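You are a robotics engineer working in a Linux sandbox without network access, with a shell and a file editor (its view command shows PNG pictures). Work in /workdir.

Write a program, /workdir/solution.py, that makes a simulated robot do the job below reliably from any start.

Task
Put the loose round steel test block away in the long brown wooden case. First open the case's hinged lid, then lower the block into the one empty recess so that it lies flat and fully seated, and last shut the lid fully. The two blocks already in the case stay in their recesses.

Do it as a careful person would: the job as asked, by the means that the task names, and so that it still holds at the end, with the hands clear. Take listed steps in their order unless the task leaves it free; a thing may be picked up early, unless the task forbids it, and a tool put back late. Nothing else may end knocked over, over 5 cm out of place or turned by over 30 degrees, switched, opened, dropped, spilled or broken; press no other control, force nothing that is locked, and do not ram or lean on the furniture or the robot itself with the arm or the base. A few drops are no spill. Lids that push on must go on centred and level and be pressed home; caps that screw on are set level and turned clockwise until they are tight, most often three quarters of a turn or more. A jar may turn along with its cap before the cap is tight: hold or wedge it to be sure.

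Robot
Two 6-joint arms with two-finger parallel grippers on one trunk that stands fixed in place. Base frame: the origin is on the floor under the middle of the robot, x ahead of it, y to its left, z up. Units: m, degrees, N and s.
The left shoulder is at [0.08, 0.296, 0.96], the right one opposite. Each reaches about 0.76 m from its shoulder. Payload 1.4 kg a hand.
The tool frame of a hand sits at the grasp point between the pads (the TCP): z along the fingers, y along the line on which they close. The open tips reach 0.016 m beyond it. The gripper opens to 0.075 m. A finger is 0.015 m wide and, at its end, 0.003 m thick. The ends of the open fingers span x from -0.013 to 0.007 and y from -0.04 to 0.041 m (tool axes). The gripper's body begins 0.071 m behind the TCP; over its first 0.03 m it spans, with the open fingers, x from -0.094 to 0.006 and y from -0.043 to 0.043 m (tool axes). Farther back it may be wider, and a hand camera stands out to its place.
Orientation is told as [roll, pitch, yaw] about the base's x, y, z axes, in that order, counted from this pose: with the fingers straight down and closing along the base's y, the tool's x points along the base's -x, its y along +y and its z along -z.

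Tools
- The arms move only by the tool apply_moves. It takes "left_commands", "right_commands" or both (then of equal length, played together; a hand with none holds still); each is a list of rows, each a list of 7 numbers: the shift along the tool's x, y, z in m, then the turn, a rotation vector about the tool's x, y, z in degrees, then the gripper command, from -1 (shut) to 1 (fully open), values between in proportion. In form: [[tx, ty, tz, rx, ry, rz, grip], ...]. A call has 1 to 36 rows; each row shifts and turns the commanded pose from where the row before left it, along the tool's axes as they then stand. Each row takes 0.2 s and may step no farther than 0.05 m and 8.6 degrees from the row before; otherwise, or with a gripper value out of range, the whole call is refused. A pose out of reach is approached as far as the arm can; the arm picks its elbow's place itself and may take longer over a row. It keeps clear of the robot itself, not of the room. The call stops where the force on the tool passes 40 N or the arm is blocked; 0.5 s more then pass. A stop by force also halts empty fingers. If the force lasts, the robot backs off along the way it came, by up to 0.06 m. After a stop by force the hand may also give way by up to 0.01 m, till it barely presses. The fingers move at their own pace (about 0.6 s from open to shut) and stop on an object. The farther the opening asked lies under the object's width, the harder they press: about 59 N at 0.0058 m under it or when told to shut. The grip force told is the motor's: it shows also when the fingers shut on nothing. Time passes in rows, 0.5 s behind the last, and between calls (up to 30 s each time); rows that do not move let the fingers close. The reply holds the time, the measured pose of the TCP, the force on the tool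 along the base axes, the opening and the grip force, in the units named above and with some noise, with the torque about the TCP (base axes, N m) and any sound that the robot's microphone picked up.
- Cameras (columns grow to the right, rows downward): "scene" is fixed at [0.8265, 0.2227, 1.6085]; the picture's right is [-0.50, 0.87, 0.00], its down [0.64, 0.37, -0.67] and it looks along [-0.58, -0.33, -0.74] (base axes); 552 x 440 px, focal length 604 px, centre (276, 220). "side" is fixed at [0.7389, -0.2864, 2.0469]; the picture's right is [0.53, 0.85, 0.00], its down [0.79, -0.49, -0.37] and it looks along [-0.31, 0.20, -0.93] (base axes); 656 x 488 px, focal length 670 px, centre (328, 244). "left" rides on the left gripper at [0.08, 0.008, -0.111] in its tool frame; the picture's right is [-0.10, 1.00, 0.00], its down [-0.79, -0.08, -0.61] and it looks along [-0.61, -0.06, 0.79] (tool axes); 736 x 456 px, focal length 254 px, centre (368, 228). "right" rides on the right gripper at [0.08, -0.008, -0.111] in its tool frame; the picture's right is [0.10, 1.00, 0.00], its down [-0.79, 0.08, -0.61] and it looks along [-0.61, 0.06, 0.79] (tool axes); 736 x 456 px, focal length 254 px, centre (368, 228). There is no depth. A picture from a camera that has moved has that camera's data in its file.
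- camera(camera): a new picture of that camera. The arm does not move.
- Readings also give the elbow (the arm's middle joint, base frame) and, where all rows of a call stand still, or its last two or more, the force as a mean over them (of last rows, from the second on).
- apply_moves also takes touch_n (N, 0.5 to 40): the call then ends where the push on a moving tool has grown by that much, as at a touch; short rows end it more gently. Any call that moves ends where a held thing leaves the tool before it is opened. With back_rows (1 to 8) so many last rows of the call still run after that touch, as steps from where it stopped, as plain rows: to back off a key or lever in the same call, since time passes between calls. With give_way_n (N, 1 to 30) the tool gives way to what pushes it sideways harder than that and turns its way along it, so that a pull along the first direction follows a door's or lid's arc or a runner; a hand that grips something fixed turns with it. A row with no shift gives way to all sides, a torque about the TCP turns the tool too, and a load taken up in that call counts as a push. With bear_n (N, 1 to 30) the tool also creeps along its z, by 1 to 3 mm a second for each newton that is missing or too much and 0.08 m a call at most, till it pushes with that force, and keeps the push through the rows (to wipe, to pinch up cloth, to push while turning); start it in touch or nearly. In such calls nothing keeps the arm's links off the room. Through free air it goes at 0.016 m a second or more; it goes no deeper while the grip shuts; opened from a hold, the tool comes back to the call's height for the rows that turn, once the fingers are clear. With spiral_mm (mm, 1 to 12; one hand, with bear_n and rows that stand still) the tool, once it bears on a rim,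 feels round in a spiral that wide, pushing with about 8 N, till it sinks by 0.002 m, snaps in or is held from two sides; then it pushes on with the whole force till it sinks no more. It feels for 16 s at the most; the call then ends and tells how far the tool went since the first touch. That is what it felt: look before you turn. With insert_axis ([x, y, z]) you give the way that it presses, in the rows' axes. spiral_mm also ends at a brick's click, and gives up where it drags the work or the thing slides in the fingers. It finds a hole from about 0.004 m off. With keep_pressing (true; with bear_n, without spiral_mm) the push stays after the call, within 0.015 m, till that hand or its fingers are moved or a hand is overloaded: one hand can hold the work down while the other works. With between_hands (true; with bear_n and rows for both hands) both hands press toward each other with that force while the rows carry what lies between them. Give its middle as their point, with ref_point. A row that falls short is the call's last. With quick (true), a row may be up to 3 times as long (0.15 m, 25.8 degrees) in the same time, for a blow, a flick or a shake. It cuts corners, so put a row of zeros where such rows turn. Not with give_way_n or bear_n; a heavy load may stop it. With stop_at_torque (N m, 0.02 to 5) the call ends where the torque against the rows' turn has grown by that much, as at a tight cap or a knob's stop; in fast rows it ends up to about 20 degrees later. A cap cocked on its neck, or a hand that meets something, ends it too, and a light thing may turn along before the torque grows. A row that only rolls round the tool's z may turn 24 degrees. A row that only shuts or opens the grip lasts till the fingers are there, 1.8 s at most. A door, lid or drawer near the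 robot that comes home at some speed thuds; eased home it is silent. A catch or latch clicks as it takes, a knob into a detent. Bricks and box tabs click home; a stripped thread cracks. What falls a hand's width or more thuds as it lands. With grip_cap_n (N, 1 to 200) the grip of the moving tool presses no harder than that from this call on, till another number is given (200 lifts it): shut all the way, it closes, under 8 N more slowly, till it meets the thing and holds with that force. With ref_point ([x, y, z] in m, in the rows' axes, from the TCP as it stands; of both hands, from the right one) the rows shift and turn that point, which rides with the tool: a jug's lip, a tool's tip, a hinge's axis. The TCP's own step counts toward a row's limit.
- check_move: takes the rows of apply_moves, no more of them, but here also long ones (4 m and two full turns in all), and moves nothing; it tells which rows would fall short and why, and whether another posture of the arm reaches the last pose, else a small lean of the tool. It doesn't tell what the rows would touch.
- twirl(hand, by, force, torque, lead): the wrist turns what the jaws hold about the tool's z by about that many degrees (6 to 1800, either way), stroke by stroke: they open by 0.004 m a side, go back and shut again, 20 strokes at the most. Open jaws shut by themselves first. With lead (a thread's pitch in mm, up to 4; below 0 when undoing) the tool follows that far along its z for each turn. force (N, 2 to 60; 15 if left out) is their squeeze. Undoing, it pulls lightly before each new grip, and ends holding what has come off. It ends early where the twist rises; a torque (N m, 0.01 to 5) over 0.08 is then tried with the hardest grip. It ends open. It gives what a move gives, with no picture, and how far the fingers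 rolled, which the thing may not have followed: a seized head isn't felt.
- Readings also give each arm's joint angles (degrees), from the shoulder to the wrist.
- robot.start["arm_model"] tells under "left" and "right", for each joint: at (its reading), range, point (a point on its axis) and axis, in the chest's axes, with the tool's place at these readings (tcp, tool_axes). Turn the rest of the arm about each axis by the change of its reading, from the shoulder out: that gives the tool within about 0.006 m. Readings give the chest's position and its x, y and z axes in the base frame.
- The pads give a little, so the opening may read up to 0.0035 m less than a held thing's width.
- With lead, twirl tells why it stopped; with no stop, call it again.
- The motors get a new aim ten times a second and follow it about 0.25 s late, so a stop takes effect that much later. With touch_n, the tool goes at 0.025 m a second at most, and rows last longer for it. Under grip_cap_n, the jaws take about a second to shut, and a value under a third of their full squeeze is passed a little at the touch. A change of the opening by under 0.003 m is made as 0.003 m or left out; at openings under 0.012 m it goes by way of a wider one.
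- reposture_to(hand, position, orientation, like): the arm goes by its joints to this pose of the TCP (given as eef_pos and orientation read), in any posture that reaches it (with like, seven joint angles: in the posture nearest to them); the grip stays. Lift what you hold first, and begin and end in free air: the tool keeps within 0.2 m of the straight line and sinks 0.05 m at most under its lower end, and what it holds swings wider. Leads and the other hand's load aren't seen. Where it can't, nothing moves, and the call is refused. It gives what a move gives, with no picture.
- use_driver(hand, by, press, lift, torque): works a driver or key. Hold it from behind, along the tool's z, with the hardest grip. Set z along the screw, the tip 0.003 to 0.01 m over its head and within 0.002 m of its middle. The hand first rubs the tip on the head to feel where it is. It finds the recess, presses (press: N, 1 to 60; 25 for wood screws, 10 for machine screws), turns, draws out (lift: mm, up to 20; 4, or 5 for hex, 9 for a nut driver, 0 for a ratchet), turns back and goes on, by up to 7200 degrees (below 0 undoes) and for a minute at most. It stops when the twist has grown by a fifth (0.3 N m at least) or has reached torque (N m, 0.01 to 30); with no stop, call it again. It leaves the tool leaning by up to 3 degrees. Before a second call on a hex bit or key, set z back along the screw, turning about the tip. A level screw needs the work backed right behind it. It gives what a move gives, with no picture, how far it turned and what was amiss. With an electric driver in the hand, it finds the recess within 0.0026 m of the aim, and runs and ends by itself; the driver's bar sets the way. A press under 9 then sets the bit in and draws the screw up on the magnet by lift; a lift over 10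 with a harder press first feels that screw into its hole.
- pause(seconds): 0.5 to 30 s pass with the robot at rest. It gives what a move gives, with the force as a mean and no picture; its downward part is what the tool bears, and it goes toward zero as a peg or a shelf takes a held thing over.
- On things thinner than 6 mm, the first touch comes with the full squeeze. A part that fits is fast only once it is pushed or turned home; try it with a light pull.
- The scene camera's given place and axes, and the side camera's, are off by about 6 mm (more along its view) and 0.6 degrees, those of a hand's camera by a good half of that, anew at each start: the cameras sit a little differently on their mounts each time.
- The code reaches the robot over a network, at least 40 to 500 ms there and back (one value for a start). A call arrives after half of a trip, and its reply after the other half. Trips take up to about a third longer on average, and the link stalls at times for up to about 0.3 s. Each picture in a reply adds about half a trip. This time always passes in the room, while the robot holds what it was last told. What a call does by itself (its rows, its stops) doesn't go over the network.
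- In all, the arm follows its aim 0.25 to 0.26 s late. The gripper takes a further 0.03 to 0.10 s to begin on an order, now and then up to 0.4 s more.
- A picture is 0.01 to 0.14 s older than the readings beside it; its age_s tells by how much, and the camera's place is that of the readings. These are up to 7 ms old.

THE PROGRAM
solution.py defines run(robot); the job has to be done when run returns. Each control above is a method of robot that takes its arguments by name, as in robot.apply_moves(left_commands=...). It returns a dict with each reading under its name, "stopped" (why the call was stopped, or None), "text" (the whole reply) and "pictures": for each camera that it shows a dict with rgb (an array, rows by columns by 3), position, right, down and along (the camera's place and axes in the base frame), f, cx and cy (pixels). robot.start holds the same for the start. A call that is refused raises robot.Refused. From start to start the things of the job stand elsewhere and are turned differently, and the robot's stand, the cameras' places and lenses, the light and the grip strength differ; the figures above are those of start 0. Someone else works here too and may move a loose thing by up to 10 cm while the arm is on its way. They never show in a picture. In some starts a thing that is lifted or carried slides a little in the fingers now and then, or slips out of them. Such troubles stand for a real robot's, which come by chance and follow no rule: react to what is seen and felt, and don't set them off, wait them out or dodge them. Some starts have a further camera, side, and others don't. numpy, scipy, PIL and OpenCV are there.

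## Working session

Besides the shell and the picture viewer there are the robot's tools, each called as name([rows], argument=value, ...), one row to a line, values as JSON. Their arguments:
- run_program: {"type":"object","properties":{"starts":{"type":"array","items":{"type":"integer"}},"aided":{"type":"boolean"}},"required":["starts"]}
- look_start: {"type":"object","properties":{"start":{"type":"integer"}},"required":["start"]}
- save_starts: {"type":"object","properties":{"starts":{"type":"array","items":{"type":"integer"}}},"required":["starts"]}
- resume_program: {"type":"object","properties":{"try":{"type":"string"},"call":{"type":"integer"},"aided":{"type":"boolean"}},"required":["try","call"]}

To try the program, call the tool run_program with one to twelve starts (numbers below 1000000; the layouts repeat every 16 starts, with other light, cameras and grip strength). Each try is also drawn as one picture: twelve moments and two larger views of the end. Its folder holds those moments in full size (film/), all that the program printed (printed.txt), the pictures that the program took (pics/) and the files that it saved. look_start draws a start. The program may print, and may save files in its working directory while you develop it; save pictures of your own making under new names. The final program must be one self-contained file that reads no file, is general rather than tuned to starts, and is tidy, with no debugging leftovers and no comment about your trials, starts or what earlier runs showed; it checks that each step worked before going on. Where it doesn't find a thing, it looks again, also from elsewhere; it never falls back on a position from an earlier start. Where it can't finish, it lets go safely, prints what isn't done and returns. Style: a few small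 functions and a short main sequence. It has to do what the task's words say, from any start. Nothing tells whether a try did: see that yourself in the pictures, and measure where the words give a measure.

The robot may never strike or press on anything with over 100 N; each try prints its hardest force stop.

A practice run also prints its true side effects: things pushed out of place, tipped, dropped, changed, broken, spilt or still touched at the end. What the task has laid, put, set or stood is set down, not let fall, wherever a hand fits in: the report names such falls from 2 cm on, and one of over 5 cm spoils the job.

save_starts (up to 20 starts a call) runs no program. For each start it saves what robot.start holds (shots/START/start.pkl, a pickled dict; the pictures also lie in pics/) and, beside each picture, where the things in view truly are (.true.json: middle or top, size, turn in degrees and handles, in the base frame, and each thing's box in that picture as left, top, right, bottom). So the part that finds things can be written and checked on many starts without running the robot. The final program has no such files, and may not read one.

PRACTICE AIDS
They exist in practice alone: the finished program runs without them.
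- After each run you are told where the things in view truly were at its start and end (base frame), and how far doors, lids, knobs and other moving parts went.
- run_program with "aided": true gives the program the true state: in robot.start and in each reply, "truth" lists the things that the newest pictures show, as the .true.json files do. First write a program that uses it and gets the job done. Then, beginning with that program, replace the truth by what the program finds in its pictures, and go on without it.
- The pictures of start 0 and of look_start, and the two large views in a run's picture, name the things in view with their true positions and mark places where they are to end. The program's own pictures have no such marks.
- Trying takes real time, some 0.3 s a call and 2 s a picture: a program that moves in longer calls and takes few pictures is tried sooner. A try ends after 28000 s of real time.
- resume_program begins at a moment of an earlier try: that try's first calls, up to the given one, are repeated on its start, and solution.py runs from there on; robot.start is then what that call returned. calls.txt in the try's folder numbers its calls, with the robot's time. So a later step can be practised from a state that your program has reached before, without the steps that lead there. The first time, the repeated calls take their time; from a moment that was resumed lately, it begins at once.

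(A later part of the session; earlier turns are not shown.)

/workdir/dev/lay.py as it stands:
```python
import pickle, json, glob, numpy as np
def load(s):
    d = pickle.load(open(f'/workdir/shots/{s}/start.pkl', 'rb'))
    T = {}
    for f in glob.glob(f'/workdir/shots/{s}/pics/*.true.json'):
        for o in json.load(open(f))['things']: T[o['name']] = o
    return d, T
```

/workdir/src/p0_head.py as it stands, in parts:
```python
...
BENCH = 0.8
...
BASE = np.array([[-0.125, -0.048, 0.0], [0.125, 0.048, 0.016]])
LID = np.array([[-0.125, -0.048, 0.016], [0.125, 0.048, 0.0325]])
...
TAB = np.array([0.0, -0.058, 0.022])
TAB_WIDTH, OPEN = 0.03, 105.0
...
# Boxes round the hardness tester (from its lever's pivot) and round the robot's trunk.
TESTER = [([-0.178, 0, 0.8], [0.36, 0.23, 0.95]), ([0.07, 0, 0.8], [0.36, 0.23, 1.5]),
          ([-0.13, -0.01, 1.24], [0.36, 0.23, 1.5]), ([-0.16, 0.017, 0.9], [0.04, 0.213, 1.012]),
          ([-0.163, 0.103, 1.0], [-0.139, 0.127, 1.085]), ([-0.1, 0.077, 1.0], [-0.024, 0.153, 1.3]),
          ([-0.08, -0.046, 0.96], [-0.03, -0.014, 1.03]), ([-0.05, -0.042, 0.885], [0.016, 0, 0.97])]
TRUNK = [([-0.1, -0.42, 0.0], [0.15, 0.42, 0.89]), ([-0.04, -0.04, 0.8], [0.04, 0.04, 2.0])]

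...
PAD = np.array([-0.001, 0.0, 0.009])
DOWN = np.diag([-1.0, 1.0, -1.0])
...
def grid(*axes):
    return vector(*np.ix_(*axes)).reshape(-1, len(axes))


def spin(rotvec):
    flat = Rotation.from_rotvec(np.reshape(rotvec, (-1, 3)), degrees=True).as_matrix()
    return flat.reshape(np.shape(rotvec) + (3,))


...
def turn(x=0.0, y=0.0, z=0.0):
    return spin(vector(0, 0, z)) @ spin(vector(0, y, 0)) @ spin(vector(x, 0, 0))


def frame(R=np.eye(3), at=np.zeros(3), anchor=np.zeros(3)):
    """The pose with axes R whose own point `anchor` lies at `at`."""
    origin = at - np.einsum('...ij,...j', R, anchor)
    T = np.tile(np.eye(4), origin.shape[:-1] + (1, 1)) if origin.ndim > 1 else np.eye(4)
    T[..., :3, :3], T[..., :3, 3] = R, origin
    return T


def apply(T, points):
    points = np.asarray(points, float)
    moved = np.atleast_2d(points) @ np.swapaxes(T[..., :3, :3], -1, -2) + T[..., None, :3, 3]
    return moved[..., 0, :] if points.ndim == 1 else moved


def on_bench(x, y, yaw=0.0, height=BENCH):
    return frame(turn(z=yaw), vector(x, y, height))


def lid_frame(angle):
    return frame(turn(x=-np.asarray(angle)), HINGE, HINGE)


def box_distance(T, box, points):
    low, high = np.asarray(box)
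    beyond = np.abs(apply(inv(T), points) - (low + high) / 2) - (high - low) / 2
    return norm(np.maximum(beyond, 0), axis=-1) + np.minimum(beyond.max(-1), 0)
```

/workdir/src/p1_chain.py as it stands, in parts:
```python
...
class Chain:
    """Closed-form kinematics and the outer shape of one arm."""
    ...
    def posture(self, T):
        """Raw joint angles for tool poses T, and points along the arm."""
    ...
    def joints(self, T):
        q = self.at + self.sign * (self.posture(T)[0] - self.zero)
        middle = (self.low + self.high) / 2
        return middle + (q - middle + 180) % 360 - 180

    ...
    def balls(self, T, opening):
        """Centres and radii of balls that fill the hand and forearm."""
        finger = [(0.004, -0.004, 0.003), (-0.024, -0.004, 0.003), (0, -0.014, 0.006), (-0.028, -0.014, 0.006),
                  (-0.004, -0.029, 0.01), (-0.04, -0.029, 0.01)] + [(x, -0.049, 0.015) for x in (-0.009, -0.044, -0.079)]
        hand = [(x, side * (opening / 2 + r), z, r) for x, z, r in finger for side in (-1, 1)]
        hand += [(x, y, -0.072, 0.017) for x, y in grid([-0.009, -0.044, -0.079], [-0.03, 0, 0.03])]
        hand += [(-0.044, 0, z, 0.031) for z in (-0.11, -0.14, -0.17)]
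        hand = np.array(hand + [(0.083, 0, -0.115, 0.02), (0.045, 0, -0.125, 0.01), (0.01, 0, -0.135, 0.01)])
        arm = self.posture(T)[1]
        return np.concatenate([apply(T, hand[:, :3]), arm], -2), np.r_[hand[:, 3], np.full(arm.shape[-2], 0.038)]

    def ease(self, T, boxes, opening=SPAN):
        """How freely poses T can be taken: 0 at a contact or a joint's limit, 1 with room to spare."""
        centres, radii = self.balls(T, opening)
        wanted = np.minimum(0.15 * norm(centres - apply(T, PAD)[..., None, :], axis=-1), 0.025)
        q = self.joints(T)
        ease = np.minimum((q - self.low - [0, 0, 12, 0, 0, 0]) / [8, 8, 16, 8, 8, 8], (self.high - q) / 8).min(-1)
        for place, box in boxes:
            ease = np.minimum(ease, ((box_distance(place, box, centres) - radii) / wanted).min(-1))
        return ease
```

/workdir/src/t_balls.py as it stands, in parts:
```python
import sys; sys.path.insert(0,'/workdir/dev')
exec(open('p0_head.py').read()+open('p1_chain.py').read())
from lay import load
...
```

View /workdir/my/a.png

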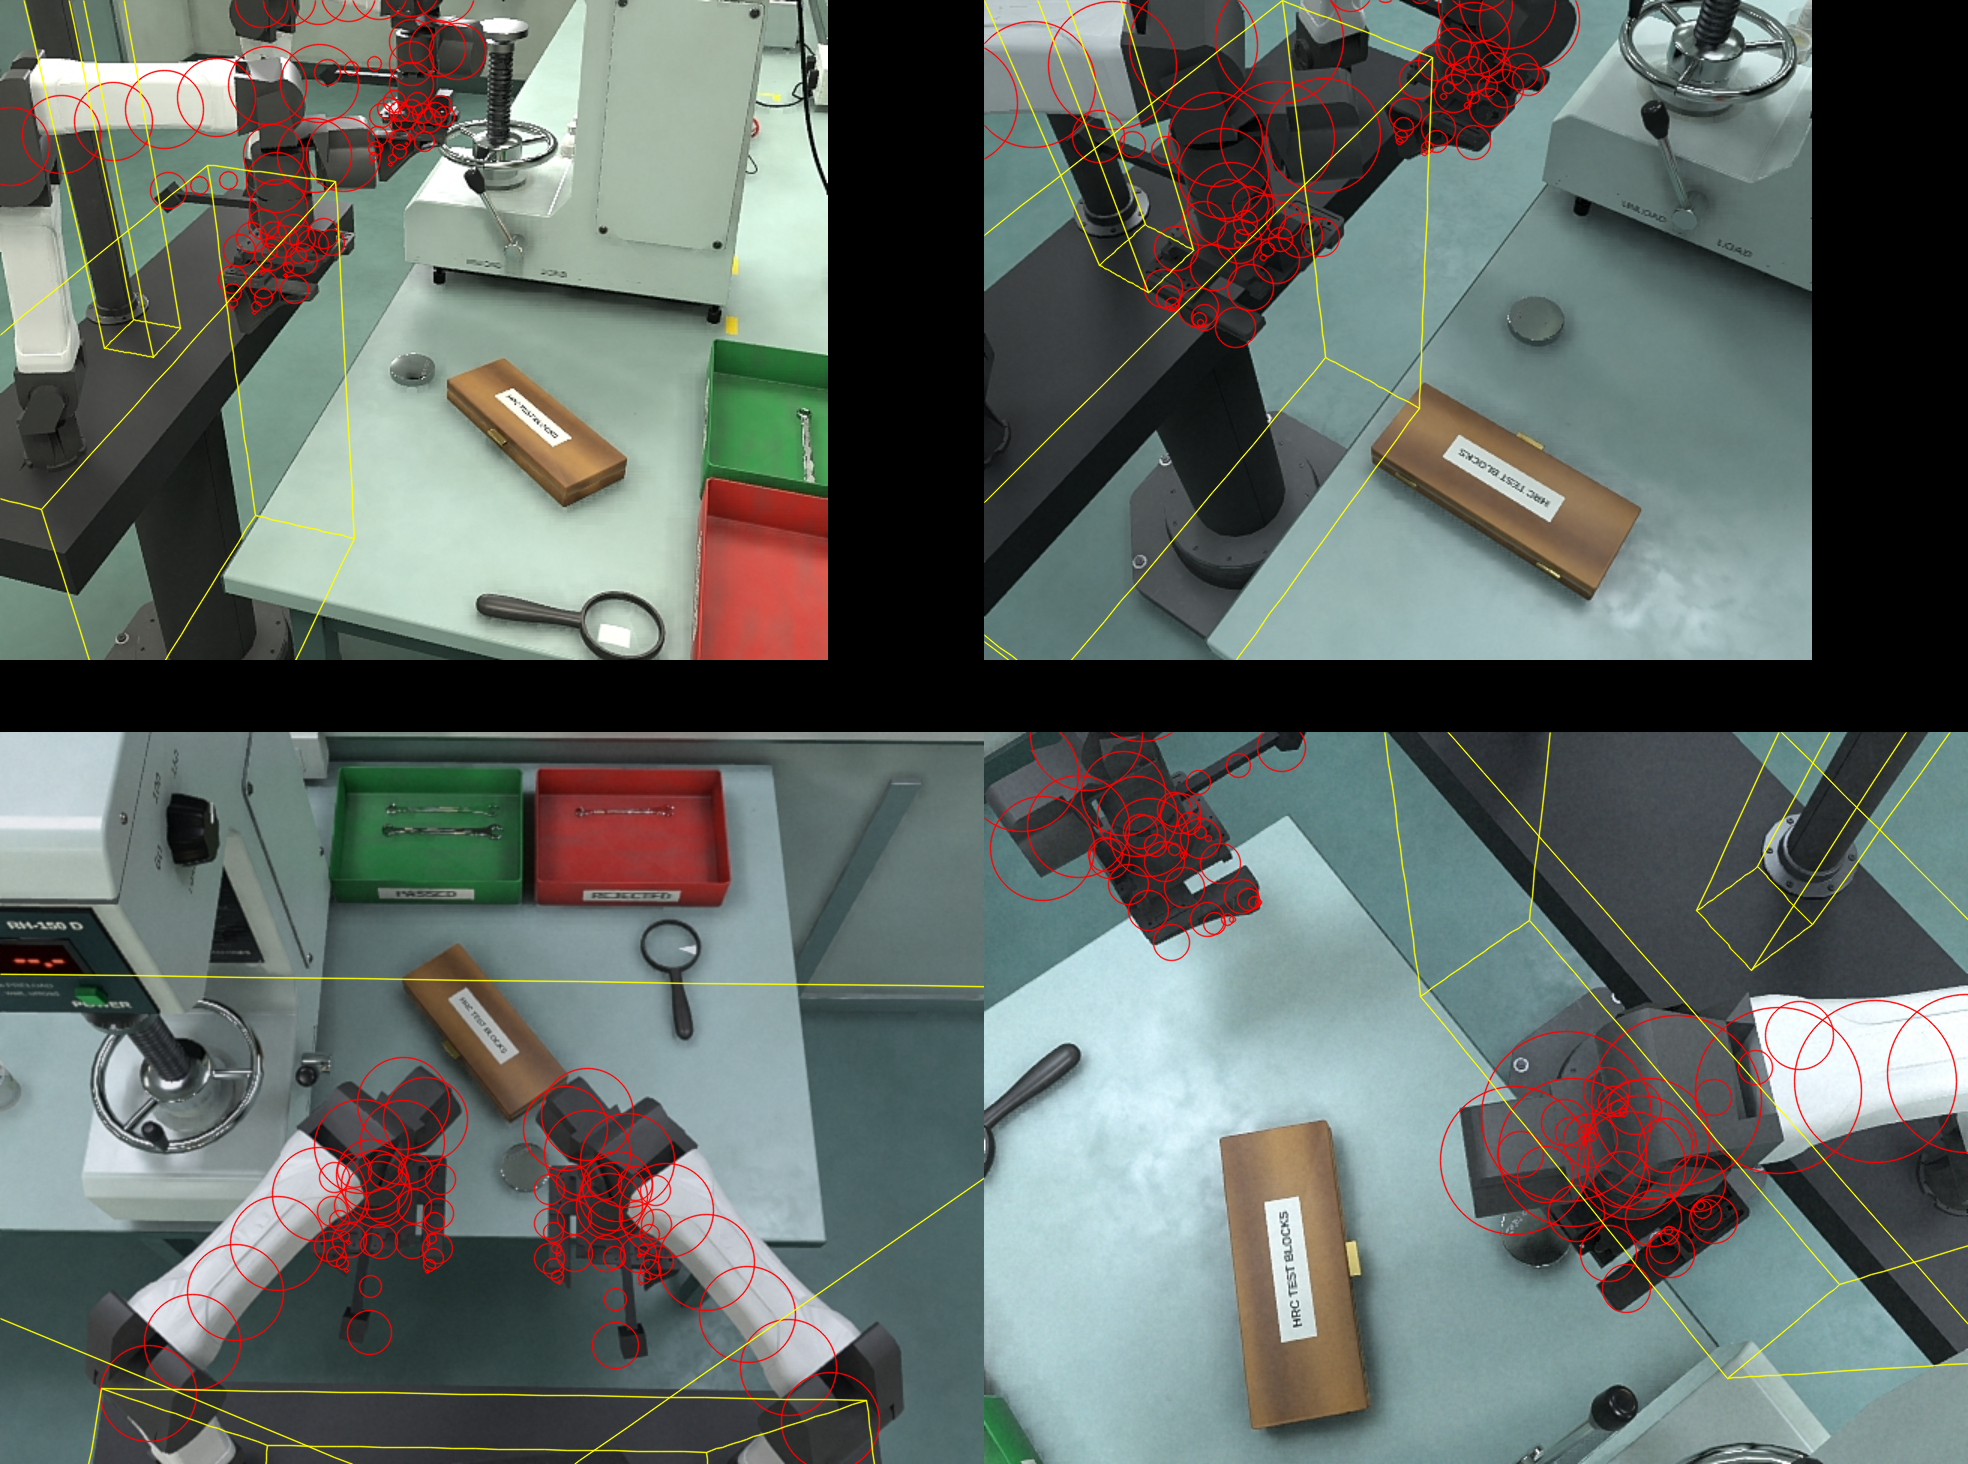

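```bash
cd /workdir/src && python3 - <<'EOF'
import re
s=open('p0_head.py').read()
s=s.replace("TRUNK = [([-0.1, -0.42, 0.0], [0.15, 0.42, 0.89]), ([-0.04, -0.04, 0.8], [0.04, 0.04, 2.0])]","TRUNK = [([-0.1, -0.45, 0.0], [0.145, 0.45, 0.89]), ([-0.08, -0.04, 0.8], [0.0, 0.04, 2.0])]")
open('p0_head.py','w').write(s)
s=open('p1_chain.py').read()
s=s.replace("[(0.083, 0, -0.115, 0.02), (0.045, 0, -0.125, 0.01), (0.01, 0, -0.135, 0.01)]","[(0.085, 0, -0.116, 0.02), (0.05, 0, -0.112, 0.012), (0.015, 0, -0.11, 0.012)]")
open('p1_chain.py','w').write(s)
EOF
cat > t_plan.py <<'EOF'
import sys, time; sys.path.insert(0,'/workdir/dev')
exec(open('p0_head.py').read()+open('p1_chain.py').read())
from lay import load
np.set_printoptions(suppress=True, linewidth=200, precision=2)
def truth(s):
    d,T=load(s); c=T['test block case']; case=on_bench(*c['centre'][:2],c['yaw']); b=np.r_[T['middle range test block']['centre'][:2],0.8]
    tester=on_bench(*T['load lever']['pivot'][:2],0,0) if 'load lever' in T else on_bench(0.86,0.30,-45,0)
    return d,case,b,tester
def room(tester):
    return [(tester,b) for b in TESTER]+[(np.eye(4),b) for b in TRUNK]+[(tester,([-0.2,-0.66,0],[1,1,BENCH]))]
def pinch(case, style, angle):
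    flip,t0,t1,skew=np.moveaxis(np.asarray(style,float)[...,None],-2,0)
    tilt=t0+(t1-t0)*angle/OPEN
    lid=lid_frame(angle)
    R=spin(skew[...,None]*lid[...,:3,1])@turn(x=tilt)@turn(z=90+flip)@DOWN
    return case@frame(R,apply(lid,TAB),PAD)
if __name__=='__main__':
  for s in range(16):
    d,case,b,tester=truth(s); t=time.time()
    ang=np.linspace(0,OPEN,6)
    styles=grid([0,180],np.arange(-25,46,5),np.arange(-50,81,10),np.arange(-24,25,8))
    T=pinch(case,styles,ang)
    boxes=room(tester)+[(case,BASE),(case@lid_frame(ang),LID)]
    out=[]
    for side in ('right','left'):
        ch=Chain(d,side)
        e0=ch.ease(T,[],0.04).min(-1); ok=np.nonzero(e0>0)[0]
        if not len(ok): out.append('none'); continue
        e=ch.ease(T[ok],boxes,0.04); st=styles[ok]
        sc=np.minimum(e.min(-1),1)-np.abs(st[:,3])/60-np.abs(st[:,2]-st[:,1])/1000+0.1*np.minimum(e,2).mean(-1)
        i=sc.argmax(); out.append('%s %s %s'%(side,st[i],e[i]))
    print(s,*out,round(time.time()-t,1),sep=' | ')
EOF
python3 t_plan.py
```

```text
0 | right [ 0. 40. 40.  0.] [2.14 3.03 4.03 4.1  3.91 3.06] | none | 0.8
1 | right [ 0. 40. 50.  0.] [1.87 3.12 4.22 3.8  2.93 1.89] | left [ 0. 40. 70.  0.] [1.87 2.85 2.81 2.66 2.5  1.64] | 0.3
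2 | right [180. -10. -10.   0.] [0.04 1.25 1.84 2.24 2.78 3.46] | none | 0.2
3 | right [ 0. 40. 40.  0.] [1.54 1.75 2.55 3.47 2.78 1.92] | left [ 0. 40. 40.  0.] [1.87 3.03 4.03 3.7  2.9  1.51] | 0.4
4 | none | left [ 0. 40. 50.  0.] [1.87 3.12 4.22 4.16 3.56 2.61] | 0.2
5 | none | left [ 0. 25. 70.  8.] [0.6  0.28 0.56 1.39 1.17 0.39] | 0.2
6 | right [ 0. 40. 60.  0.] [1.87 3.08 3.72 3.31 2.82 2.13] | none | 0.2
7 | right [ 0. 40. 40.  0.] [1.87 3.03 4.03 4.13 3.91 3.06] | none | 0.7
8 | right [ 0. 40. 50.  0.] [1.87 3.12 4.22 3.57 2.7  1.59] | none | 0.2
9 | right [ 0. 40. 40.  0.] [1.87 3.03 2.7  2.52 2.66 2.59] | none | 0.3
10 | right [  0.  40. -50. -24.] [-0.03  0.15  0.36  0.58  0.82  0.19] | none | 0.1
11 | right [ 0. 45. 70.  0.] [1.3  1.98 1.85 1.82 1.97 1.64] | left [ 0. 40. 50.  0.] [1.87 3.12 4.22 4.   3.12 2.09] | 0.2
12 | right [ 0. 40. 50.  0.] [1.87 3.12 4.22 4.09 3.24 2.25] | left [ 0. 45. 80.  0.] [1.15 1.03 1.08 1.56 2.3  0.86] | 0.2
13 | right [ 0. 40. 40.  0.] [1.87 3.03 3.44 2.93 2.35 1.73] | left [180. -20. -40. -24.] [-0.92  0.33  1.31  1.67  1.8   1.7 ] | 0.2
14 | right [180.   5. -30.  24.] [0.78 1.61 2.36 2.79 3.14 3.33] | left [ 0. 40. 60.  0.] [1.87 2.96 2.72 2.47 2.28 2.13] | 0.2
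15 | right [ 0. 40. 60.  0.] [1.87 3.08 3.83 3.29 2.58 1.72] | none | 0.2
```

```bash
cd /workdir/src && cat > t_plan2.py <<'EOF'
exec(open('t_plan.py').read().split("if __name__")[0])
def pinch2(case, flip, tilt, skew, angle):
    lid=lid_frame(angle)
    R=spin(skew[...,None]*lid[...,:3,1])@turn(x=tilt)@turn(z=90+flip)@DOWN
    return case@frame(R,apply(lid,TAB),PAD)
for s,side,flip in [(10,'right',0),(10,'right',180),(10,'left',180),(5,'left',0),(2,'right',180),(2,'left',0)]:
    d,case,b,tester=truth(s); ch=Chain(d,side)
    print(s,side,flip)
    tilts=np.arange(-70,86,5.); skews=np.arange(-32,33,8.)
    for ang in (0,20,40,60,80,100):
        G=grid(skews,tilts)
        T=pinch2(case,flip,G[:,1],G[:,0],ang)
        e=ch.ease(T,room(tester)+[(case,BASE),(case@lid_frame(ang),LID)],0.04).reshape(len(skews),-1)
        print('  ',ang,' '.join('%3d:%4.1f@%-3d'%(m,max(-9,x.max()),tilts[x.argmax()]) for m,x in zip(skews,e)))
EOF
python3 t_plan2.py
```

```text
10 right 0
   0 -32:-0.4@40  -24:-0.0@40  -16: 0.6@35   -8: 0.9@25    0:-0.1@0     8:-0.9@0    16:-1.7@-30  24:-2.3@-35  32:-3.1@-35
   20 -32:-0.2@25  -24: 0.3@25  -16: 0.8@25   -8: 1.1@10    0:-0.3@-20   8:-1.2@-20  16:-2.1@-10  24:-2.8@0    32:-3.5@10 
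   40 -32:-0.0@5   -24: 0.6@10  -16: 1.3@10   -8: 1.3@-5    0:-0.8@-25   8:-1.6@-5   16:-2.1@10   24:-2.6@25   32:-2.7@50 
   60 -32: 0.3@-10 -24: 1.1@-5  -16: 1.6@-5   -8: 0.5@-35   0:-1.2@-10   8:-1.6@10   16:-1.7@30   24:-1.4@65   32: 2.0@75 
   80 -32: 0.8@-25 -24: 1.6@-15 -16: 1.1@-30  -8:-1.1@-25   0:-1.4@0     8:-1.3@20   16:-0.8@55   24: 2.6@65   32: 2.9@60 
   100 -32: 1.5@-35 -24: 1.0@-45 -16:-1.2@-40  -8:-1.4@-10   0:-1.3@10    8:-0.7@35   16: 2.2@50   24: 2.7@40   32: 3.1@35 
10 right 180
   0 -32: 1.2@15  -24: 1.4@15  -16: 1.6@20   -8: 0.8@5     0:-0.0@-10   8:-0.6@-20  16:-1.5@-30  24:-2.3@-30  32:-3.1@-30
   20 -32: 2.7@20  -24: 2.4@15  -16: 2.0@5    -8: 1.2@-5    0:-0.3@-30   8:-1.2@-20  16:-2.0@-10  24:-2.8@0    32:-3.5@15 
   40 -32: 2.9@0   -24: 2.6@-5  -16: 2.2@-10  -8: 1.4@-25   0:-0.8@-20   8:-1.6@-5   16:-2.2@10   24:-2.6@30   32:-2.8@55 
   60 -32: 3.0@-15 -24: 2.6@-20 -16: 2.2@-30  -8: 0.1@-45   0:-1.2@-10   8:-1.6@10   16:-1.8@35   24:-0.7@75   32: 1.5@60 
   80 -32: 2.9@-40 -24: 2.6@-45 -16: 1.6@-60  -8:-1.0@-20   0:-1.4@0     8:-1.3@25   16: 0.4@60   24: 1.8@40   32: 0.9@40 
   100 -32: 2.7@-60 -24: 1.6@-70 -16:-1.2@-35  -8:-1.4@-10   0:-1.3@15    8:-0.8@40   16: 2.0@30   24: 1.3@25   32: 0.3@35 
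10 left 180
   0 -32:-0.0@-5  -24:-0.0@-5  -16:-0.0@-5   -8:-0.0@-5    0:-0.0@-10   8:-0.0@0    16:-0.0@-5   24:-0.2@-10  32:-0.3@-10
   20 -32:-0.0@-25 -24:-0.0@-25 -16:-0.0@-20  -8:-0.0@-25   0:-0.0@-30   8:-0.0@-25  16:-0.0@-25  24:-0.0@-25  32:-0.0@-20
   40 -32: 0.2@-45 -24: 0.2@-45 -16: 0.2@-45  -8:-0.0@-45   0: 0.0@-50   8:-0.0@-45  16:-0.0@-40  24:-0.0@-45  32:-0.0@-45
   60 -32: 1.4@-45 -24: 1.4@-45 -16: 1.4@-45  -8: 1.4@-45   0: 1.2@-50   8: 0.8@-50  16: 0.5@-60  24: 0.2@-65  32:-0.0@-55
   80 -32: 2.6@-45 -24: 2.6@-45 -16: 2.6@-45  -8: 2.6@-45   0: 2.4@-50   8: 2.3@-50  16: 2.0@-55  24: 1.7@-60  32: 1.1@-70
   100 -32: 3.7@-45 -24: 3.7@-45 -16: 3.7@-45  -8: 3.5@-45   0: 3.4@-50   8: 3.1@-50  16: 2.9@-50  24: 2.9@-60  32: 2.7@-60
5 left 0
   0 -32:-1.4@60  -24:-1.0@25  -16:-0.4@15   -8:-0.0@20    0: 0.2@40    8: 0.6@25   16: 0.8@45   24: 0.7@50   32: 0.4@50 
   20 -32:-0.2@45  -24: 0.1@45  -16: 0.2@40   -8: 0.2@35    0: 0.2@35    8: 0.5@30   16: 0.8@25   24: 0.5@30   32: 0.4@30 
   40 -32: 1.3@45  -24: 1.4@45  -16: 1.3@45   -8: 1.0@40    0: 0.8@40    8: 0.6@35   16: 0.6@35   24: 0.8@30   32: 1.0@25 
   60 -32: 2.2@50  -24: 2.2@50  -16: 2.2@50   -8: 2.1@50    0: 1.7@50    8: 1.2@50   16: 1.0@50   24: 1.2@60   32: 1.6@55 
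   80 -32: 2.8@60  -24: 2.7@60  -16: 2.3@60   -8: 2.0@60    0: 1.8@60    8: 1.3@60   16: 0.7@65   24:-0.0@40   32:-0.0@10 
   100 -32: 1.6@60  -24: 1.7@60  -16: 1.5@60   -8: 1.7@65    0: 1.3@65    8: 0.4@70   16:-0.0@30   24:-0.0@15   32:-0.0@25 
2 right 180
   0 -32:-0.3@-10 -24:-0.2@-10 -16:-0.0@-10  -8:-0.0@-5    0: 0.0@-10   8:-0.0@-5   16: 0.2@-5   24: 0.2@-5   32: 0.2@-5 
   20 -32: 0.2@-25 -24: 0.5@-20 -16: 0.8@-15  -8: 0.8@-15   0: 1.2@-10   8: 1.1@-10  16: 1.1@-10  24: 1.1@-10  32: 1.1@-10
   40 -32: 1.4@-25 -24: 1.7@-20 -16: 1.7@-20  -8: 2.0@-15   0: 2.1@-15   8: 2.1@-10  16: 2.3@-10  24: 2.3@-10  32: 2.2@-10
   60 -32: 2.3@-30 -24: 2.6@-25 -16: 2.9@-20  -8: 2.9@-20   0: 3.2@-15   8: 3.1@-15  16: 3.1@-15  24: 3.1@-15  32: 3.1@-15
   80 -32: 3.4@-30 -24: 3.7@-25 -16: 3.9@-20  -8: 3.9@-20   0: 3.9@-20   8: 3.9@-20  16: 3.9@-20  24: 3.9@-20  32: 3.9@-20
   100 -32: 4.5@-20 -24: 4.6@-20 -16: 4.7@-20  -8: 4.7@-20   0: 4.7@-20   8: 4.7@-20  16: 4.7@-20  24: 4.6@-20  32: 4.5@-20
2 left 0
   0 -32:-2.9@-40 -24:-2.1@-40 -16:-1.6@0    -8:-0.8@0     0:-0.0@5     8:-0.0@30   16:-0.0@25   24:-0.0@40   32:-0.3@45 
   20 -32:-3.4@10  -24:-2.7@0   -16:-1.9@-15  -8:-1.0@-20   0:-0.1@-15   8:-0.0@-10  16:-0.0@5    24:-0.0@30   32:-0.0@25 
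   40 -32:-2.4@60  -24:-2.3@30  -16:-1.9@10   -8:-1.3@-10   0:-0.4@-30   8:-0.0@-20  16:-0.0@-5   24:-0.0@5    32:-0.0@5  
   60 -32:-0.0@65  -24:-0.7@80  -16:-1.4@30   -8:-1.3@5     0:-0.8@-15   8:-0.0@-50  16:-0.0@-30  24:-0.0@-15  32: 0.1@-10
   80 -32: 2.0@75  -24: 0.8@85  -16:-0.4@60   -8:-1.0@20    0:-1.0@-5    8:-0.6@-35  16:-0.0@-30  24:-0.0@-25  32:-0.0@-35
   100 -32: 1.9@55  -24: 1.1@70  -16:-0.0@70   -8:-0.5@35    0:-1.0@5     8:-1.0@-20  16:-0.5@-55  24:-0.0@-55  32:-0.0@-50
```

```bash
cd /workdir/src && cat > t_plan3.py <<'EOF'
exec(open('t_plan2.py').read().split("for s,side")[0])
def why(ch,T,boxes,opening=0.04):
    c,r=ch.balls(T,opening); w=np.minimum(0.15*norm(c-apply(T,PAD),axis=-1),0.025)
    D=np.array([box_distance(p,b,c)-r for p,b in boxes]); i,j=np.unravel_index((D/w).argmin(),D.shape)
    return 'box %d ball %d clear %.1f mm ease %.2f'%(i,j,D[i,j]*1000,D[i,j]/w[j]), ch.joints(T)
if __name__=='__main__':
 for s,side,flip,skew,ang,tl in [(2,'right',180,0,0,[-25,-20,-15,-10,-5,0]),(5,'left',0,0,0,[20,25,30,35,40,45,50]),(5,'left',0,0,20,[25,30,35,40,45,50]),(10,'left',180,0,0,[-15,-10,-5])]:
    d,case,b,tester=truth(s); ch=Chain(d,side)
    for t in tl:
        T=pinch2(case,flip,np.array(t),np.array(skew),ang)
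        print(s,t,*why(ch,T,room(tester)+[(case,BASE),(case@lid_frame(ang),LID)]))
EOF
python3 t_plan3.py
```

```text
2 -25 box 12 ball 1 clear -3.0 mm ease -0.75 [ 22.43  46.15  75.21  34.67  82.67 -16.01]
2 -20 box 12 ball 1 clear -2.1 mm ease -0.53 [ 22.97  51.01  65.3   44.5   84.25 -16.05]
2 -15 box 12 ball 0 clear -1.0 mm ease -0.26 [ 23.49  57.16  53.22  55.21  85.78 -15.97]
2 -10 box 12 ball 0 clear 0.2 mm ease 0.04 [ 23.98  66.12  35.78  68.48  87.25 -15.79]
2 -5 box 12 ball 0 clear 1.4 mm ease 0.34 [ 24.43  77.51  13.75  83.93  88.66 -15.5 ]
2 0 box 12 ball 1 clear 2.6 mm ease 0.64 [ 24.86  78.27  13.75  87.98  89.99 -15.13]
5 20 box 7 ball 30 clear 13.0 mm ease 0.57 [ 23.02  78.02  13.75  70.73  80.17 -28.45]
5 25 box 7 ball 30 clear 7.2 mm ease 0.32 [ 22.22  78.05  13.75  66.36  77.52 -28.35]
5 30 box 7 ball 30 clear 2.3 mm ease 0.10 [ 21.39  64.58  41.84  47.4   74.82 -28.04]
5 35 box 7 ball 30 clear 0.7 mm ease 0.03 [ 20.55  58.28  55.74  35.4   72.09 -27.5 ]
5 40 box 6 ball 37 clear 5.9 mm ease 0.24 [ 19.69  54.03  65.99  24.94  69.34 -26.71]
5 45 box 6 ball 37 clear -5.2 mm ease -0.21 [ 18.84  50.99  74.38  15.02  66.62 -25.63]
5 50 box 6 ball 38 clear -11.5 mm ease -0.46 [ 17.99  48.88  81.52   5.29  63.94 -24.23]
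5 25 box 7 ball 30 clear 14.0 mm ease 0.62 [ 22.66  74.42  13.75  69.9   77.68 -27.93]
5 30 box 7 ball 30 clear 9.1 mm ease 0.40 [ 21.86  74.52  13.75  65.43  75.02 -27.61]
5 35 box 7 ball 30 clear 5.0 mm ease 0.22 [ 21.03  59.56  45.05  44.68  72.33 -27.06]
5 40 box 7 ball 30 clear 1.7 mm ease 0.07 [ 20.2   53.8   58.02  32.98  69.64 -26.26]
5 45 box 7 ball 30 clear -0.7 mm ease -0.03 [ 19.37  49.84  67.89  22.49  66.96 -25.18]
5 50 box 7 ball 30 clear 1.7 mm ease 0.07 [ 18.54  47.02  76.06  12.42  64.33 -23.79]
10 -15 box 12 ball 0 clear -1.0 mm ease -0.26 [ 41.65  80.05  13.77  72.37  84.11 -22.63]
10 -10 box 12 ball 1 clear 0.2 mm ease 0.04 [ 42.15  80.28  13.77  76.73  86.13 -22.52]
10 -5 box 12 ball 0 clear 1.4 mm ease 0.34 [ 42.64  80.64  13.77  80.98  88.1  -22.27]
```

```bash
cd /workdir/src && python3 - <<'EOF'
s=open('p0_head.py').read()
a=s.index("TESTER = ["); b=s.index("TRUNK = [")
s=s[:a]+'''LEVER = np.linspace([0.0, -0.03, 0.9], [-0.065, -0.03, 1.012], 6)
TESTER = [([-0.178, 0, 0.8], [0.36, 0.23, 0.95]), ([0.07, 0, 0.8], [0.36, 0.23, 1.5]),
          ([-0.13, -0.01, 1.24], [0.36, 0.23, 1.5]), ([-0.16, 0.017, 0.9], [0.04, 0.213, 1.012]),
          ([-0.163, 0.103, 1.0], [-0.139, 0.127, 1.085]), ([-0.1, 0.077, 1.0], [-0.024, 0.153, 1.3]),
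          ([-0.2, -0.66, 0.0], [1.0, 1.0, BENCH]), *zip(LEVER - 0.014, LEVER + 0.014)]
'''+s[b:]
open('p0_head.py','w').write(s)
s=open('p1_chain.py').read()
s=s.replace("[(0.004, -0.004, 0.003), (-0.024, -0.004, 0.003),","[(0.003, -0.004, 0.001), (-0.02, -0.004, 0.001),")
s=s.replace("""        ease = np.minimum((q - self.low - [0, 0, 12, 0, 0, 0]) / [8, 8, 16, 8, 8, 8], (self.high - q) / 8).min(-1)
""","""        bend = np.abs(self.posture(T)[0][..., 2])
        ease = np.minimum(np.minimum(q - self.low, self.high - q).min(-1) / 8, (bend - 12) / 25)
""")
open('p1_chain.py','w').write(s)
EOF
cat > t_plan.py <<'EOF'
import sys, time; sys.path.insert(0,'/workdir/dev')
exec(open('p0_head.py').read()+open('p1_chain.py').read())
from lay import load
np.set_printoptions(suppress=True, linewidth=250, precision=1)
def truth(s):
    d,T=load(s); c=T['test block case']; case=on_bench(*c['centre'][:2],c['yaw']); b=np.r_[T['middle range test block']['centre'][:2],0.8]
    tester=on_bench(*T['load lever']['pivot'][:2],0,0) if 'load lever' in T else on_bench(0.86,0.30,-45,0)
    return d,case,b,tester
def room(tester):
    return [(tester,b) for b in TESTER]+[(np.eye(4),b) for b in TRUNK]
def pinch(angle, flip, tilt, skew):
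    lid=lid_frame(angle)
    R=spin(skew[...,None]*lid[...,:3,1])@turn(x=tilt)@turn(z=90+flip)@DOWN
    aim=np.radians(tilt+angle+np.where(flip>0,21,-21))
    stagger=TAB_WIDTH/2*np.sin(np.radians(np.abs(skew)))
    at=apply(lid,TAB)-(stagger*np.cos(aim))[...,None]*lid[...,:3,2]
    return frame(R,at,PAD), 2-np.abs(stagger*np.sin(aim))/0.003
def plan_swing(ch, case, boxes, top):
    angles=np.linspace(0,top,8)
    styles=grid([0,180],np.arange(-75,86,5),np.arange(-24,25,6))
    T,hold=pinch(angles,*styles.T[...,None])
    ease=np.minimum(hold,ch.ease(case@T,boxes+[(case,BASE),(case@lid_frame(angles),LID)],0.04))
    cost=np.exp(-3*ease)+1000*(ease<0.1)+np.abs(styles[:,2:])/200
    jump=((styles[:,None]-styles)**2)@[1,1e-4,4e-4]
    total,routes=cost[:,0],np.arange(len(styles))[:,None]
    for c in cost.T[1:]:
        best=(total+jump).argmin(1)
        total,routes=(total+jump).min(1)+c,np.c_[routes[best],np.arange(len(styles))]
    r=routes[total.argmin()]
    return total.min(),styles[r],ease[r,np.arange(8)]
if __name__=='__main__':
  for s in range(16):
    d,case,b,tester=truth(s); t=time.time()
    for side in ('right','left'):
        c,st,e=plan_swing(Chain(d,side),case,room(tester),OPEN)
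        if c<1000: print(s,side,round(c,2),st[0,0],st[:,1],st[:,2],e,round(time.time()-t,1))
EOF
python3 t_plan.py
```

```text
0 right 0.02 0.0 [35. 35. 35. 35. 35. 35. 35. 35.] [0. 0. 0. 0. 0. 0. 0. 0.] [2. 2. 2. 2. 2. 2. 2. 2.] 0.5
1 right 0.03 0.0 [40. 40. 45. 45. 50. 55. 60. 65.] [0. 0. 0. 0. 0. 0. 0. 0.] [1.9 2.  2.  2.  2.  2.  2.  2. ] 0.4
1 left 0.08 0.0 [45. 50. 60. 65. 70. 75. 75. 75.] [0. 0. 0. 0. 0. 0. 0. 0.] [1.3 1.7 1.9 2.  2.  2.  1.7 1.3] 0.8
2 right 0.26 180.0 [-15. -20. -25. -25. -25. -25. -25. -25.] [0. 0. 0. 0. 0. 0. 0. 0.] [0.5 1.1 1.8 2.  2.  2.  2.  2. ] 0.4
3 right 0.03 0.0 [30. 30. 35. 40. 45. 50. 55. 55.] [0. 0. 0. 0. 0. 0. 0. 0.] [1.9 2.  2.  2.  2.  2.  2.  1.9] 0.4
3 left 0.03 0.0 [40. 40. 45. 45. 45. 50. 55. 55.] [0. 0. 0. 0. 0. 0. 0. 0.] [1.9 2.  2.  2.  2.  2.  2.  2. ] 0.8
4 left 0.03 0.0 [40. 40. 40. 45. 45. 50. 55. 55.] [0. 0. 0. 0. 0. 0. 0. 0.] [1.9 2.  2.  2.  2.  2.  2.  1.8] 0.8
5 left 1.11 0.0 [40. 25. 35. 45. 55. 65. 70. 75.] [12. 12.  6.  0.  0.  0.  0.  0.] [0.9 0.5 0.4 0.8 1.3 1.3 1.2 1. ] 0.8
6 right 0.04 0.0 [40. 45. 50. 55. 60. 65. 70. 70.] [0. 0. 0. 0. 0. 0. 0. 0.] [1.9 2.  2.  2.  2.  2.  2.  1.7] 0.4
7 right 0.02 0.0 [35. 35. 35. 35. 35. 35. 35. 35.] [0. 0. 0. 0. 0. 0. 0. 0.] [2. 2. 2. 2. 2. 2. 2. 2.] 0.4
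8 right 0.03 0.0 [40. 40. 45. 50. 55. 60. 65. 65.] [0. 0. 0. 0. 0. 0. 0. 0.] [1.9 2.  2.  2.  2.  2.  2.  1.9] 0.4
9 right 0.05 180.0 [25. 30. 35. 40. 45. 45. 45. 45.] [0. 0. 0. 0. 0. 0. 0. 0.] [1.7 1.9 1.8 1.8 1.8 1.8 1.8 1.8] 0.4
10 right 1.44 180.0 [  5. -10. -20. -35. -50. -65. -75. -75.] [-12. -12. -12. -12. -18. -18. -24. -24.] [0.9 1.1 1.1 1.1 1.2 1.2 0.8 0.4] 0.4
11 right 0.21 0.0 [45. 55. 65. 70. 75. 80. 80. 75.] [6. 0. 0. 0. 0. 0. 0. 0.] [1.2 1.1 1.3 1.5 1.7 1.7 1.6 1.3] 0.4
11 left 0.03 0.0 [40. 40. 40. 45. 50. 55. 60. 60.] [0. 0. 0. 0. 0. 0. 0. 0.] [1.9 2.  2.  2.  2.  2.  2.  1.8] 0.8
12 right 0.03 0.0 [40. 40. 45. 45. 50. 55. 60. 60.] [0. 0. 0. 0. 0. 0. 0. 0.] [1.9 2.  2.  2.  2.  2.  2.  1.8] 0.4
12 left 0.44 0.0 [45. 55. 70. 75. 80. 80. 80. 75.] [-6. -6.  0.  0.  0.  0.  0.  0.] [1.1 1.  0.7 1.1 1.3 1.5 1.5 1.1] 0.8
13 right 0.03 0.0 [40. 40. 45. 50. 55. 60. 60. 60.] [0. 0. 0. 0. 0. 0. 0. 0.] [1.9 2.  2.  2.  2.  2.  2.  1.9] 0.4
14 right 0.61 180.0 [-15. -20. -35. -40. -45. -50. -50. -50.] [6. 6. 0. 0. 0. 0. 0. 0.] [0.3 0.9 1.1 1.5 1.7 1.9 2.  2. ] 0.4
14 left 0.07 0.0 [40. 50. 60. 65. 70. 70. 70. 70.] [0. 0. 0. 0. 0. 0. 0. 0.] [1.5 1.7 1.9 2.  2.  1.9 1.8 1.6] 0.8
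15 right 0.05 0.0 [40. 45. 50. 55. 60. 65. 70. 70.] [0. 0. 0. 0. 0. 0. 0. 0.] [1.9 2.  2.  2.  2.  2.  1.9 1.5] 0.4
15 left 3.06 0.0 [45. 35. 20.  0. 80. 80. 80. 75.] [-18. -24. -24. -24.  18.  12.  12.  12.] [0.7 0.9 0.8 0.3 0.6 0.9 1.4 1.2] 0.7
```

```bash
cd /workdir/src && cat > t_plan4.py <<'EOF'
exec(open('t_plan.py').read().split("if __name__")[0])
exec(open('t_plan3.py').read().split("if __name__")[0].split("\n",1)[1])
def grasp(foot, heading, tilt):
    height=0.0015+0.007*(np.cos(np.radians(tilt))+np.abs(np.sin(np.radians(tilt))))
    return frame(turn(y=-tilt,z=heading)@DOWN, foot+np.multiply.outer(height,UP), PAD)
tilts=np.arange(0,51,5.); heads=np.arange(-180,180,5.)
for s in range(16):
    d,case,b,tester=truth(s)
    boxes=room(tester)+[(case,BASE),(case@lid_frame(OPEN),LID)]
    for side in ('right','left'):
        ch=Chain(d,side); E=[]
        for foot in (b,apply(case,RECESSES[0])):
            T=grasp(foot,heads[None,:],tilts[:,None])
            T=np.stack([T,frame(at=0.05*UP)@T],-3)
            E.append(ch.ease(T,boxes,0.07).min(-1))
        both=np.minimum(E[0].max(1),E[1].max(1)); i=both.argmax()
        yaw=np.degrees(np.arctan2(case[1,0],case[0,0]))
        print(s,side,'pick',E[0].max(1),'place',E[1].max(1),'| tilt',tilts[i],'h',heads[E[0][i].argmax()],heads[E[1][i].argmax()],'rel',round((heads[E[1][i].argmax()]-yaw-90+180)%360-180))
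EOF
python3 t_plan4.py | sed 's/  */ /g'
```

```text
0 right pick [1.1 1. 0.8 1.3 1.8 2.2 2.5 2.2 1.8 1.4 1. ] place [0.9 0.6 0.3 0.1 0.1 0.6 1.1 1.6 1.5 1.1 0.6] | tilt 35.0 h 0.0 85.0 rel 1
0 left pick [2.3 2.2 2.2 2.5 2.8 3. 2.6 2.2 1.8 1.4 1. ] place [-0.5 -0.5 -0.5 -0.5 -0.5 -0.5 -0.5 -0.5 -0.5 -0.3 -0.5] | tilt 45.0 h 0.0 -95.0 rel -179
1 right pick [2.1 2.1 2. 2.3 2.6 2.9 3.1 2.8 2.7 2.5 2.4] place [-0.5 -0.5 -0.5 -0.5 -0.5 0.2 0.9 1.5 1.5 1.1 0.6] | tilt 40.0 h 30.0 20.0 rel 9
1 left pick [2.6 2.5 2.5 2.8 3.1 3.3 3.1 2.8 2.7 2.5 2.4] place [-0.5 -0.5 -0.5 -0.5 -0.5 -0.5 -0.5 0.4 1. 1.1 0.6] | tilt 45.0 h -30.0 -15.0 rel -26
2 right pick [-0.5 -0.5 -0.5 -0.5 -0.5 -0.5 -0.5 -0.5 -0.5 -0.5 0.3] place [0.9 0.6 0.3 0.1 0. 0.1 0.1 0.2 0.3 0.5 0.3] | tilt 50.0 h 50.0 -65.0 rel 75
2 left pick [-0.5 -0.5 -0.5 -0.5 0.6 1.2 1.7 2. 1.7 1.4 1. ] place [-0.5 -0.5 -0.5 -0.5 -0.5 -0.5 -0.5 0.2 0.3 0.6 0.6] | tilt 45.0 h -45.0 -85.0 rel 55
3 right pick [2.7 2.7 2.6 2.9 3.2 3.4 3.1 2.9 2.7 2.5 2.3] place [ 0.5 -0.1 -0.5 -0. 0. 0.5 1. 1.6 1.5 1.1 0.6] | tilt 35.0 h -25.0 -15.0 rel -2
3 left pick [1.8 1.7 1.6 2. 2.4 2.7 2.9 2.9 2.7 2.5 2.3] place [-0.4 -0.5 -0.5 -0.5 0. 0.5 1. 1.6 1.5 1.1 0.6] | tilt 35.0 h -25.0 -15.0 rel -2
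4 right pick [1.4 1.2 1.1 1.6 2. 2.3 2.7 2.8 2.7 2.5 2.4] place [-0.5 -0.5 -0.5 -0.5 -0.5 -0.5 -0.5 -0.5 -0.5 -0.5 -0.5] | tilt 5.0 h 160.0 140.0 rel 120
4 left pick [3. 2.9 2.9 3.2 3.4 3.4 3.1 2.8 2.7 2.5 2.4] place [-0.5 -0.5 -0.5 -0.5 0.1 0.6 1.1 1.7 1.5 1.1 0.6] | tilt 35.0 h -30.0 20.0 rel 0
5 right pick [1.8 1.7 1.6 2. 2.3 2.7 2.8 2.5 2.1 1.8 1.6] place [-0.5 -0.5 -0.5 -0.5 -0.5 -0.5 -0.5 -0.5 -0.5 0.5 0.6] | tilt 50.0 h 0.0 5.0 rel 58
5 left pick [ 0.7 0.4 -0.1 0.9 1.4 1.9 2.2 2.4 2.1 1.8 1.6] place [-0.5 -0.5 -0.5 -0.5 -0.5 -0.5 -0.5 -0.5 0.4 1.1 0.6] | tilt 45.0 h 0.0 -25.0 rel 28
6 right pick [2. 1.9 1.8 2.2 2.5 2.8 3.1 3.2 3.1 2.9 2.7] place [-0.5 -0.5 -0.5 -0.5 -0.5 -0.5 0.3 1. 1.5 1.1 0.6] | tilt 40.0 h 0.0 45.0 rel -14
6 left pick [2.1 2. 1.9 2.3 2.6 2.9 3.2 3.2 3.1 2.9 2.7] place [-0.5 -0.5 -0.5 -0.5 -0.5 -0.5 -0.5 -0.5 -0.5 0.4 0.3] | tilt 45.0 h 0.0 -20.0 rel -79
7 right pick [1.3 1.5 1.6 1.5 1.4 1.3 1.2 1.1 1. 1. 0.9] place [0.8 0.6 0.3 0.1 0.1 0.6 1.1 1.6 1.5 1.1 0.6] | tilt 30.0 h 5.0 85.0 rel -1
7 left pick [0.9 1. 1.2 1.5 1.4 1.3 1.6 1.9 1.4 1. 0.9] place [-0.5 -0.5 -0.5 -0.5 -0.5 -0.5 -0.5 -0.4 -0.5 -0.2 -0.4] | tilt 45.0 h 0.0 -95.0 rel 179
8 right pick [1.5 1.4 1.2 1.7 2.1 2.4 2.6 2.5 2.1 1.8 1.6] place [-0.5 -0.5 -0.5 -0.5 -0.5 -0. 0.8 1.4 1.5 1.1 0.6] | tilt 40.0 h 0.0 40.0 rel -8
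8 left pick [2.4 2.3 2.3 2.6 2.9 3.1 2.8 2.5 2.1 1.8 1.6] place [-0.5 -0.5 -0.5 -0.5 -0.5 -0.5 -0.5 -0.1 0.3 0.8 0.6] | tilt 45.0 h 0.0 0.0 rel -48
9 right pick [1. 0.8 1.3 1.3 1.2 0.9 0.7 0.5 0.3 0.6 0.4] place [0.6 0.6 0.3 0.1 0.1 0.6 1.1 1.7 1.5 1.1 0.6] | tilt 30.0 h 50.0 90.0 rel 0
9 left pick [1.4 1.4 1.4 1.3 1.2 0.9 1.2 1.6 1.4 0.8 0.4] place [-0.5 -0.5 -0.5 -0.5 -0.5 -0.5 -0.5 -0.5 -0.5 -0.5 -0.5] | tilt 50.0 h -20.0 0.0 rel -90
10 right pick [-0.5 -0.5 -0.5 -0.5 0.8 1.4 1.8 2.1 1.8 1.4 1.1] place [ 0.1 -0.5 -0.5 0.1 0. 0.1 0.1 0.6 0.9 1.1 0.6] | tilt 45.0 h 0.0 80.0 rel -35
10 left pick [1.7 1.7 1.6 1.9 2.1 2.4 2.5 2.2 1.8 1.4 1.1] place [-0.5 -0.5 -0.5 -0.5 -0.5 -0.5 -0.5 -0.5 -0.5 -0.2 -0.5] | tilt 45.0 h 0.0 -65.0 rel -180
11 right pick [ 0.7 0.2 -0.5 0.8 1.4 1.8 2.2 2.4 2.5 2.5 2.4] place [-0.5 -0.5 -0.5 -0.5 -0.5 -0.5 0.2 0.6 1.1 1.1 0.6] | tilt 45.0 h 20.0 -5.0 rel 22
11 left pick [2.8 3. 3.1 3.3 3.5 3.4 3.1 2.9 2.7 2.5 2.4] place [-0.5 -0.5 -0.5 -0.5 -0.5 0.3 1. 1.6 1.5 1.1 0.6] | tilt 35.0 h -20.0 -25.0 rel 2
12 right pick [2.5 2.4 2.4 2.7 3. 3.2 3.1 2.9 2.7 2.5 2.4] place [-0.5 -0.5 -0.5 -0.5 -0.5 0.5 1. 1.6 1.5 1.1 0.6] | tilt 35.0 h -20.0 30.0 rel -2
12 left pick [2. 1.9 1.8 2.2 2.5 2.8 3. 2.9 2.7 2.5 2.4] place [-0.5 -0.5 -0.5 -0.5 -0.5 -0.5 0.2 0.5 1. 1.1 0.6] | tilt 45.0 h -20.0 5.0 rel -27
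13 right pick [-0.1 -0.1 -0.1 0. -0.2 -0.4 -0.9 -1. -0.8 -0.9 -0.6] place [ 0.6 0.2 -0.5 0.1 0.1 0.6 1.1 1.5 1.5 1.1 0.6] | tilt 15.0 h 100.0 -30.0 rel -114
13 left pick [ 0.5 0.3 0.3 0. -0.2 -0.5 -0.2 0.2 0.5 0.8 0.3] place [-0.5 -0.5 -0.5 -0.5 -0.5 -0.5 -0.5 -0.1 0.2 0.4 0.3] | tilt 45.0 h -85.0 10.0 rel -74
14 right pick [-0.5 -0.5 -0.5 -0.5 -0.5 -0.5 0.3 1.1 1.5 1.5 1.5] place [ 0.7 0.2 -0.5 0. -0. 0.1 0.1 0.2 0.5 0.8 0.6] | tilt 45.0 h 20.0 -45.0 rel 48
14 left pick [2.4 2.5 2.4 2.7 3. 3.2 2.8 2.5 2.1 1.8 1.6] place [-0.5 -0.5 -0.5 -0.5 -0.5 0.1 0.4 1. 1.4 1.1 0.6] | tilt 40.0 h 0.0 -80.0 rel 13
15 right pick [3.1 3.2 3.1 3.4 3.5 3.4 3.2 2.9 2.7 2.5 2.3] place [-0.5 -0.5 -0.5 -0.5 -0.5 -0.5 -0.5 0.5 1.2 1.1 0.6] | tilt 40.0 h 0.0 35.0 rel -18
15 left pick [-0.5 -0.5 -0.5 -0.5 0.7 1.3 1.7 2.1 2.2 2.2 2.2] place [-0.5 -0.5 -0.5 -0.5 -0.5 -0.5 0.1 0.2 0.8 1.1 0.6] | tilt 45.0 h -15.0 20.0 rel -33
```

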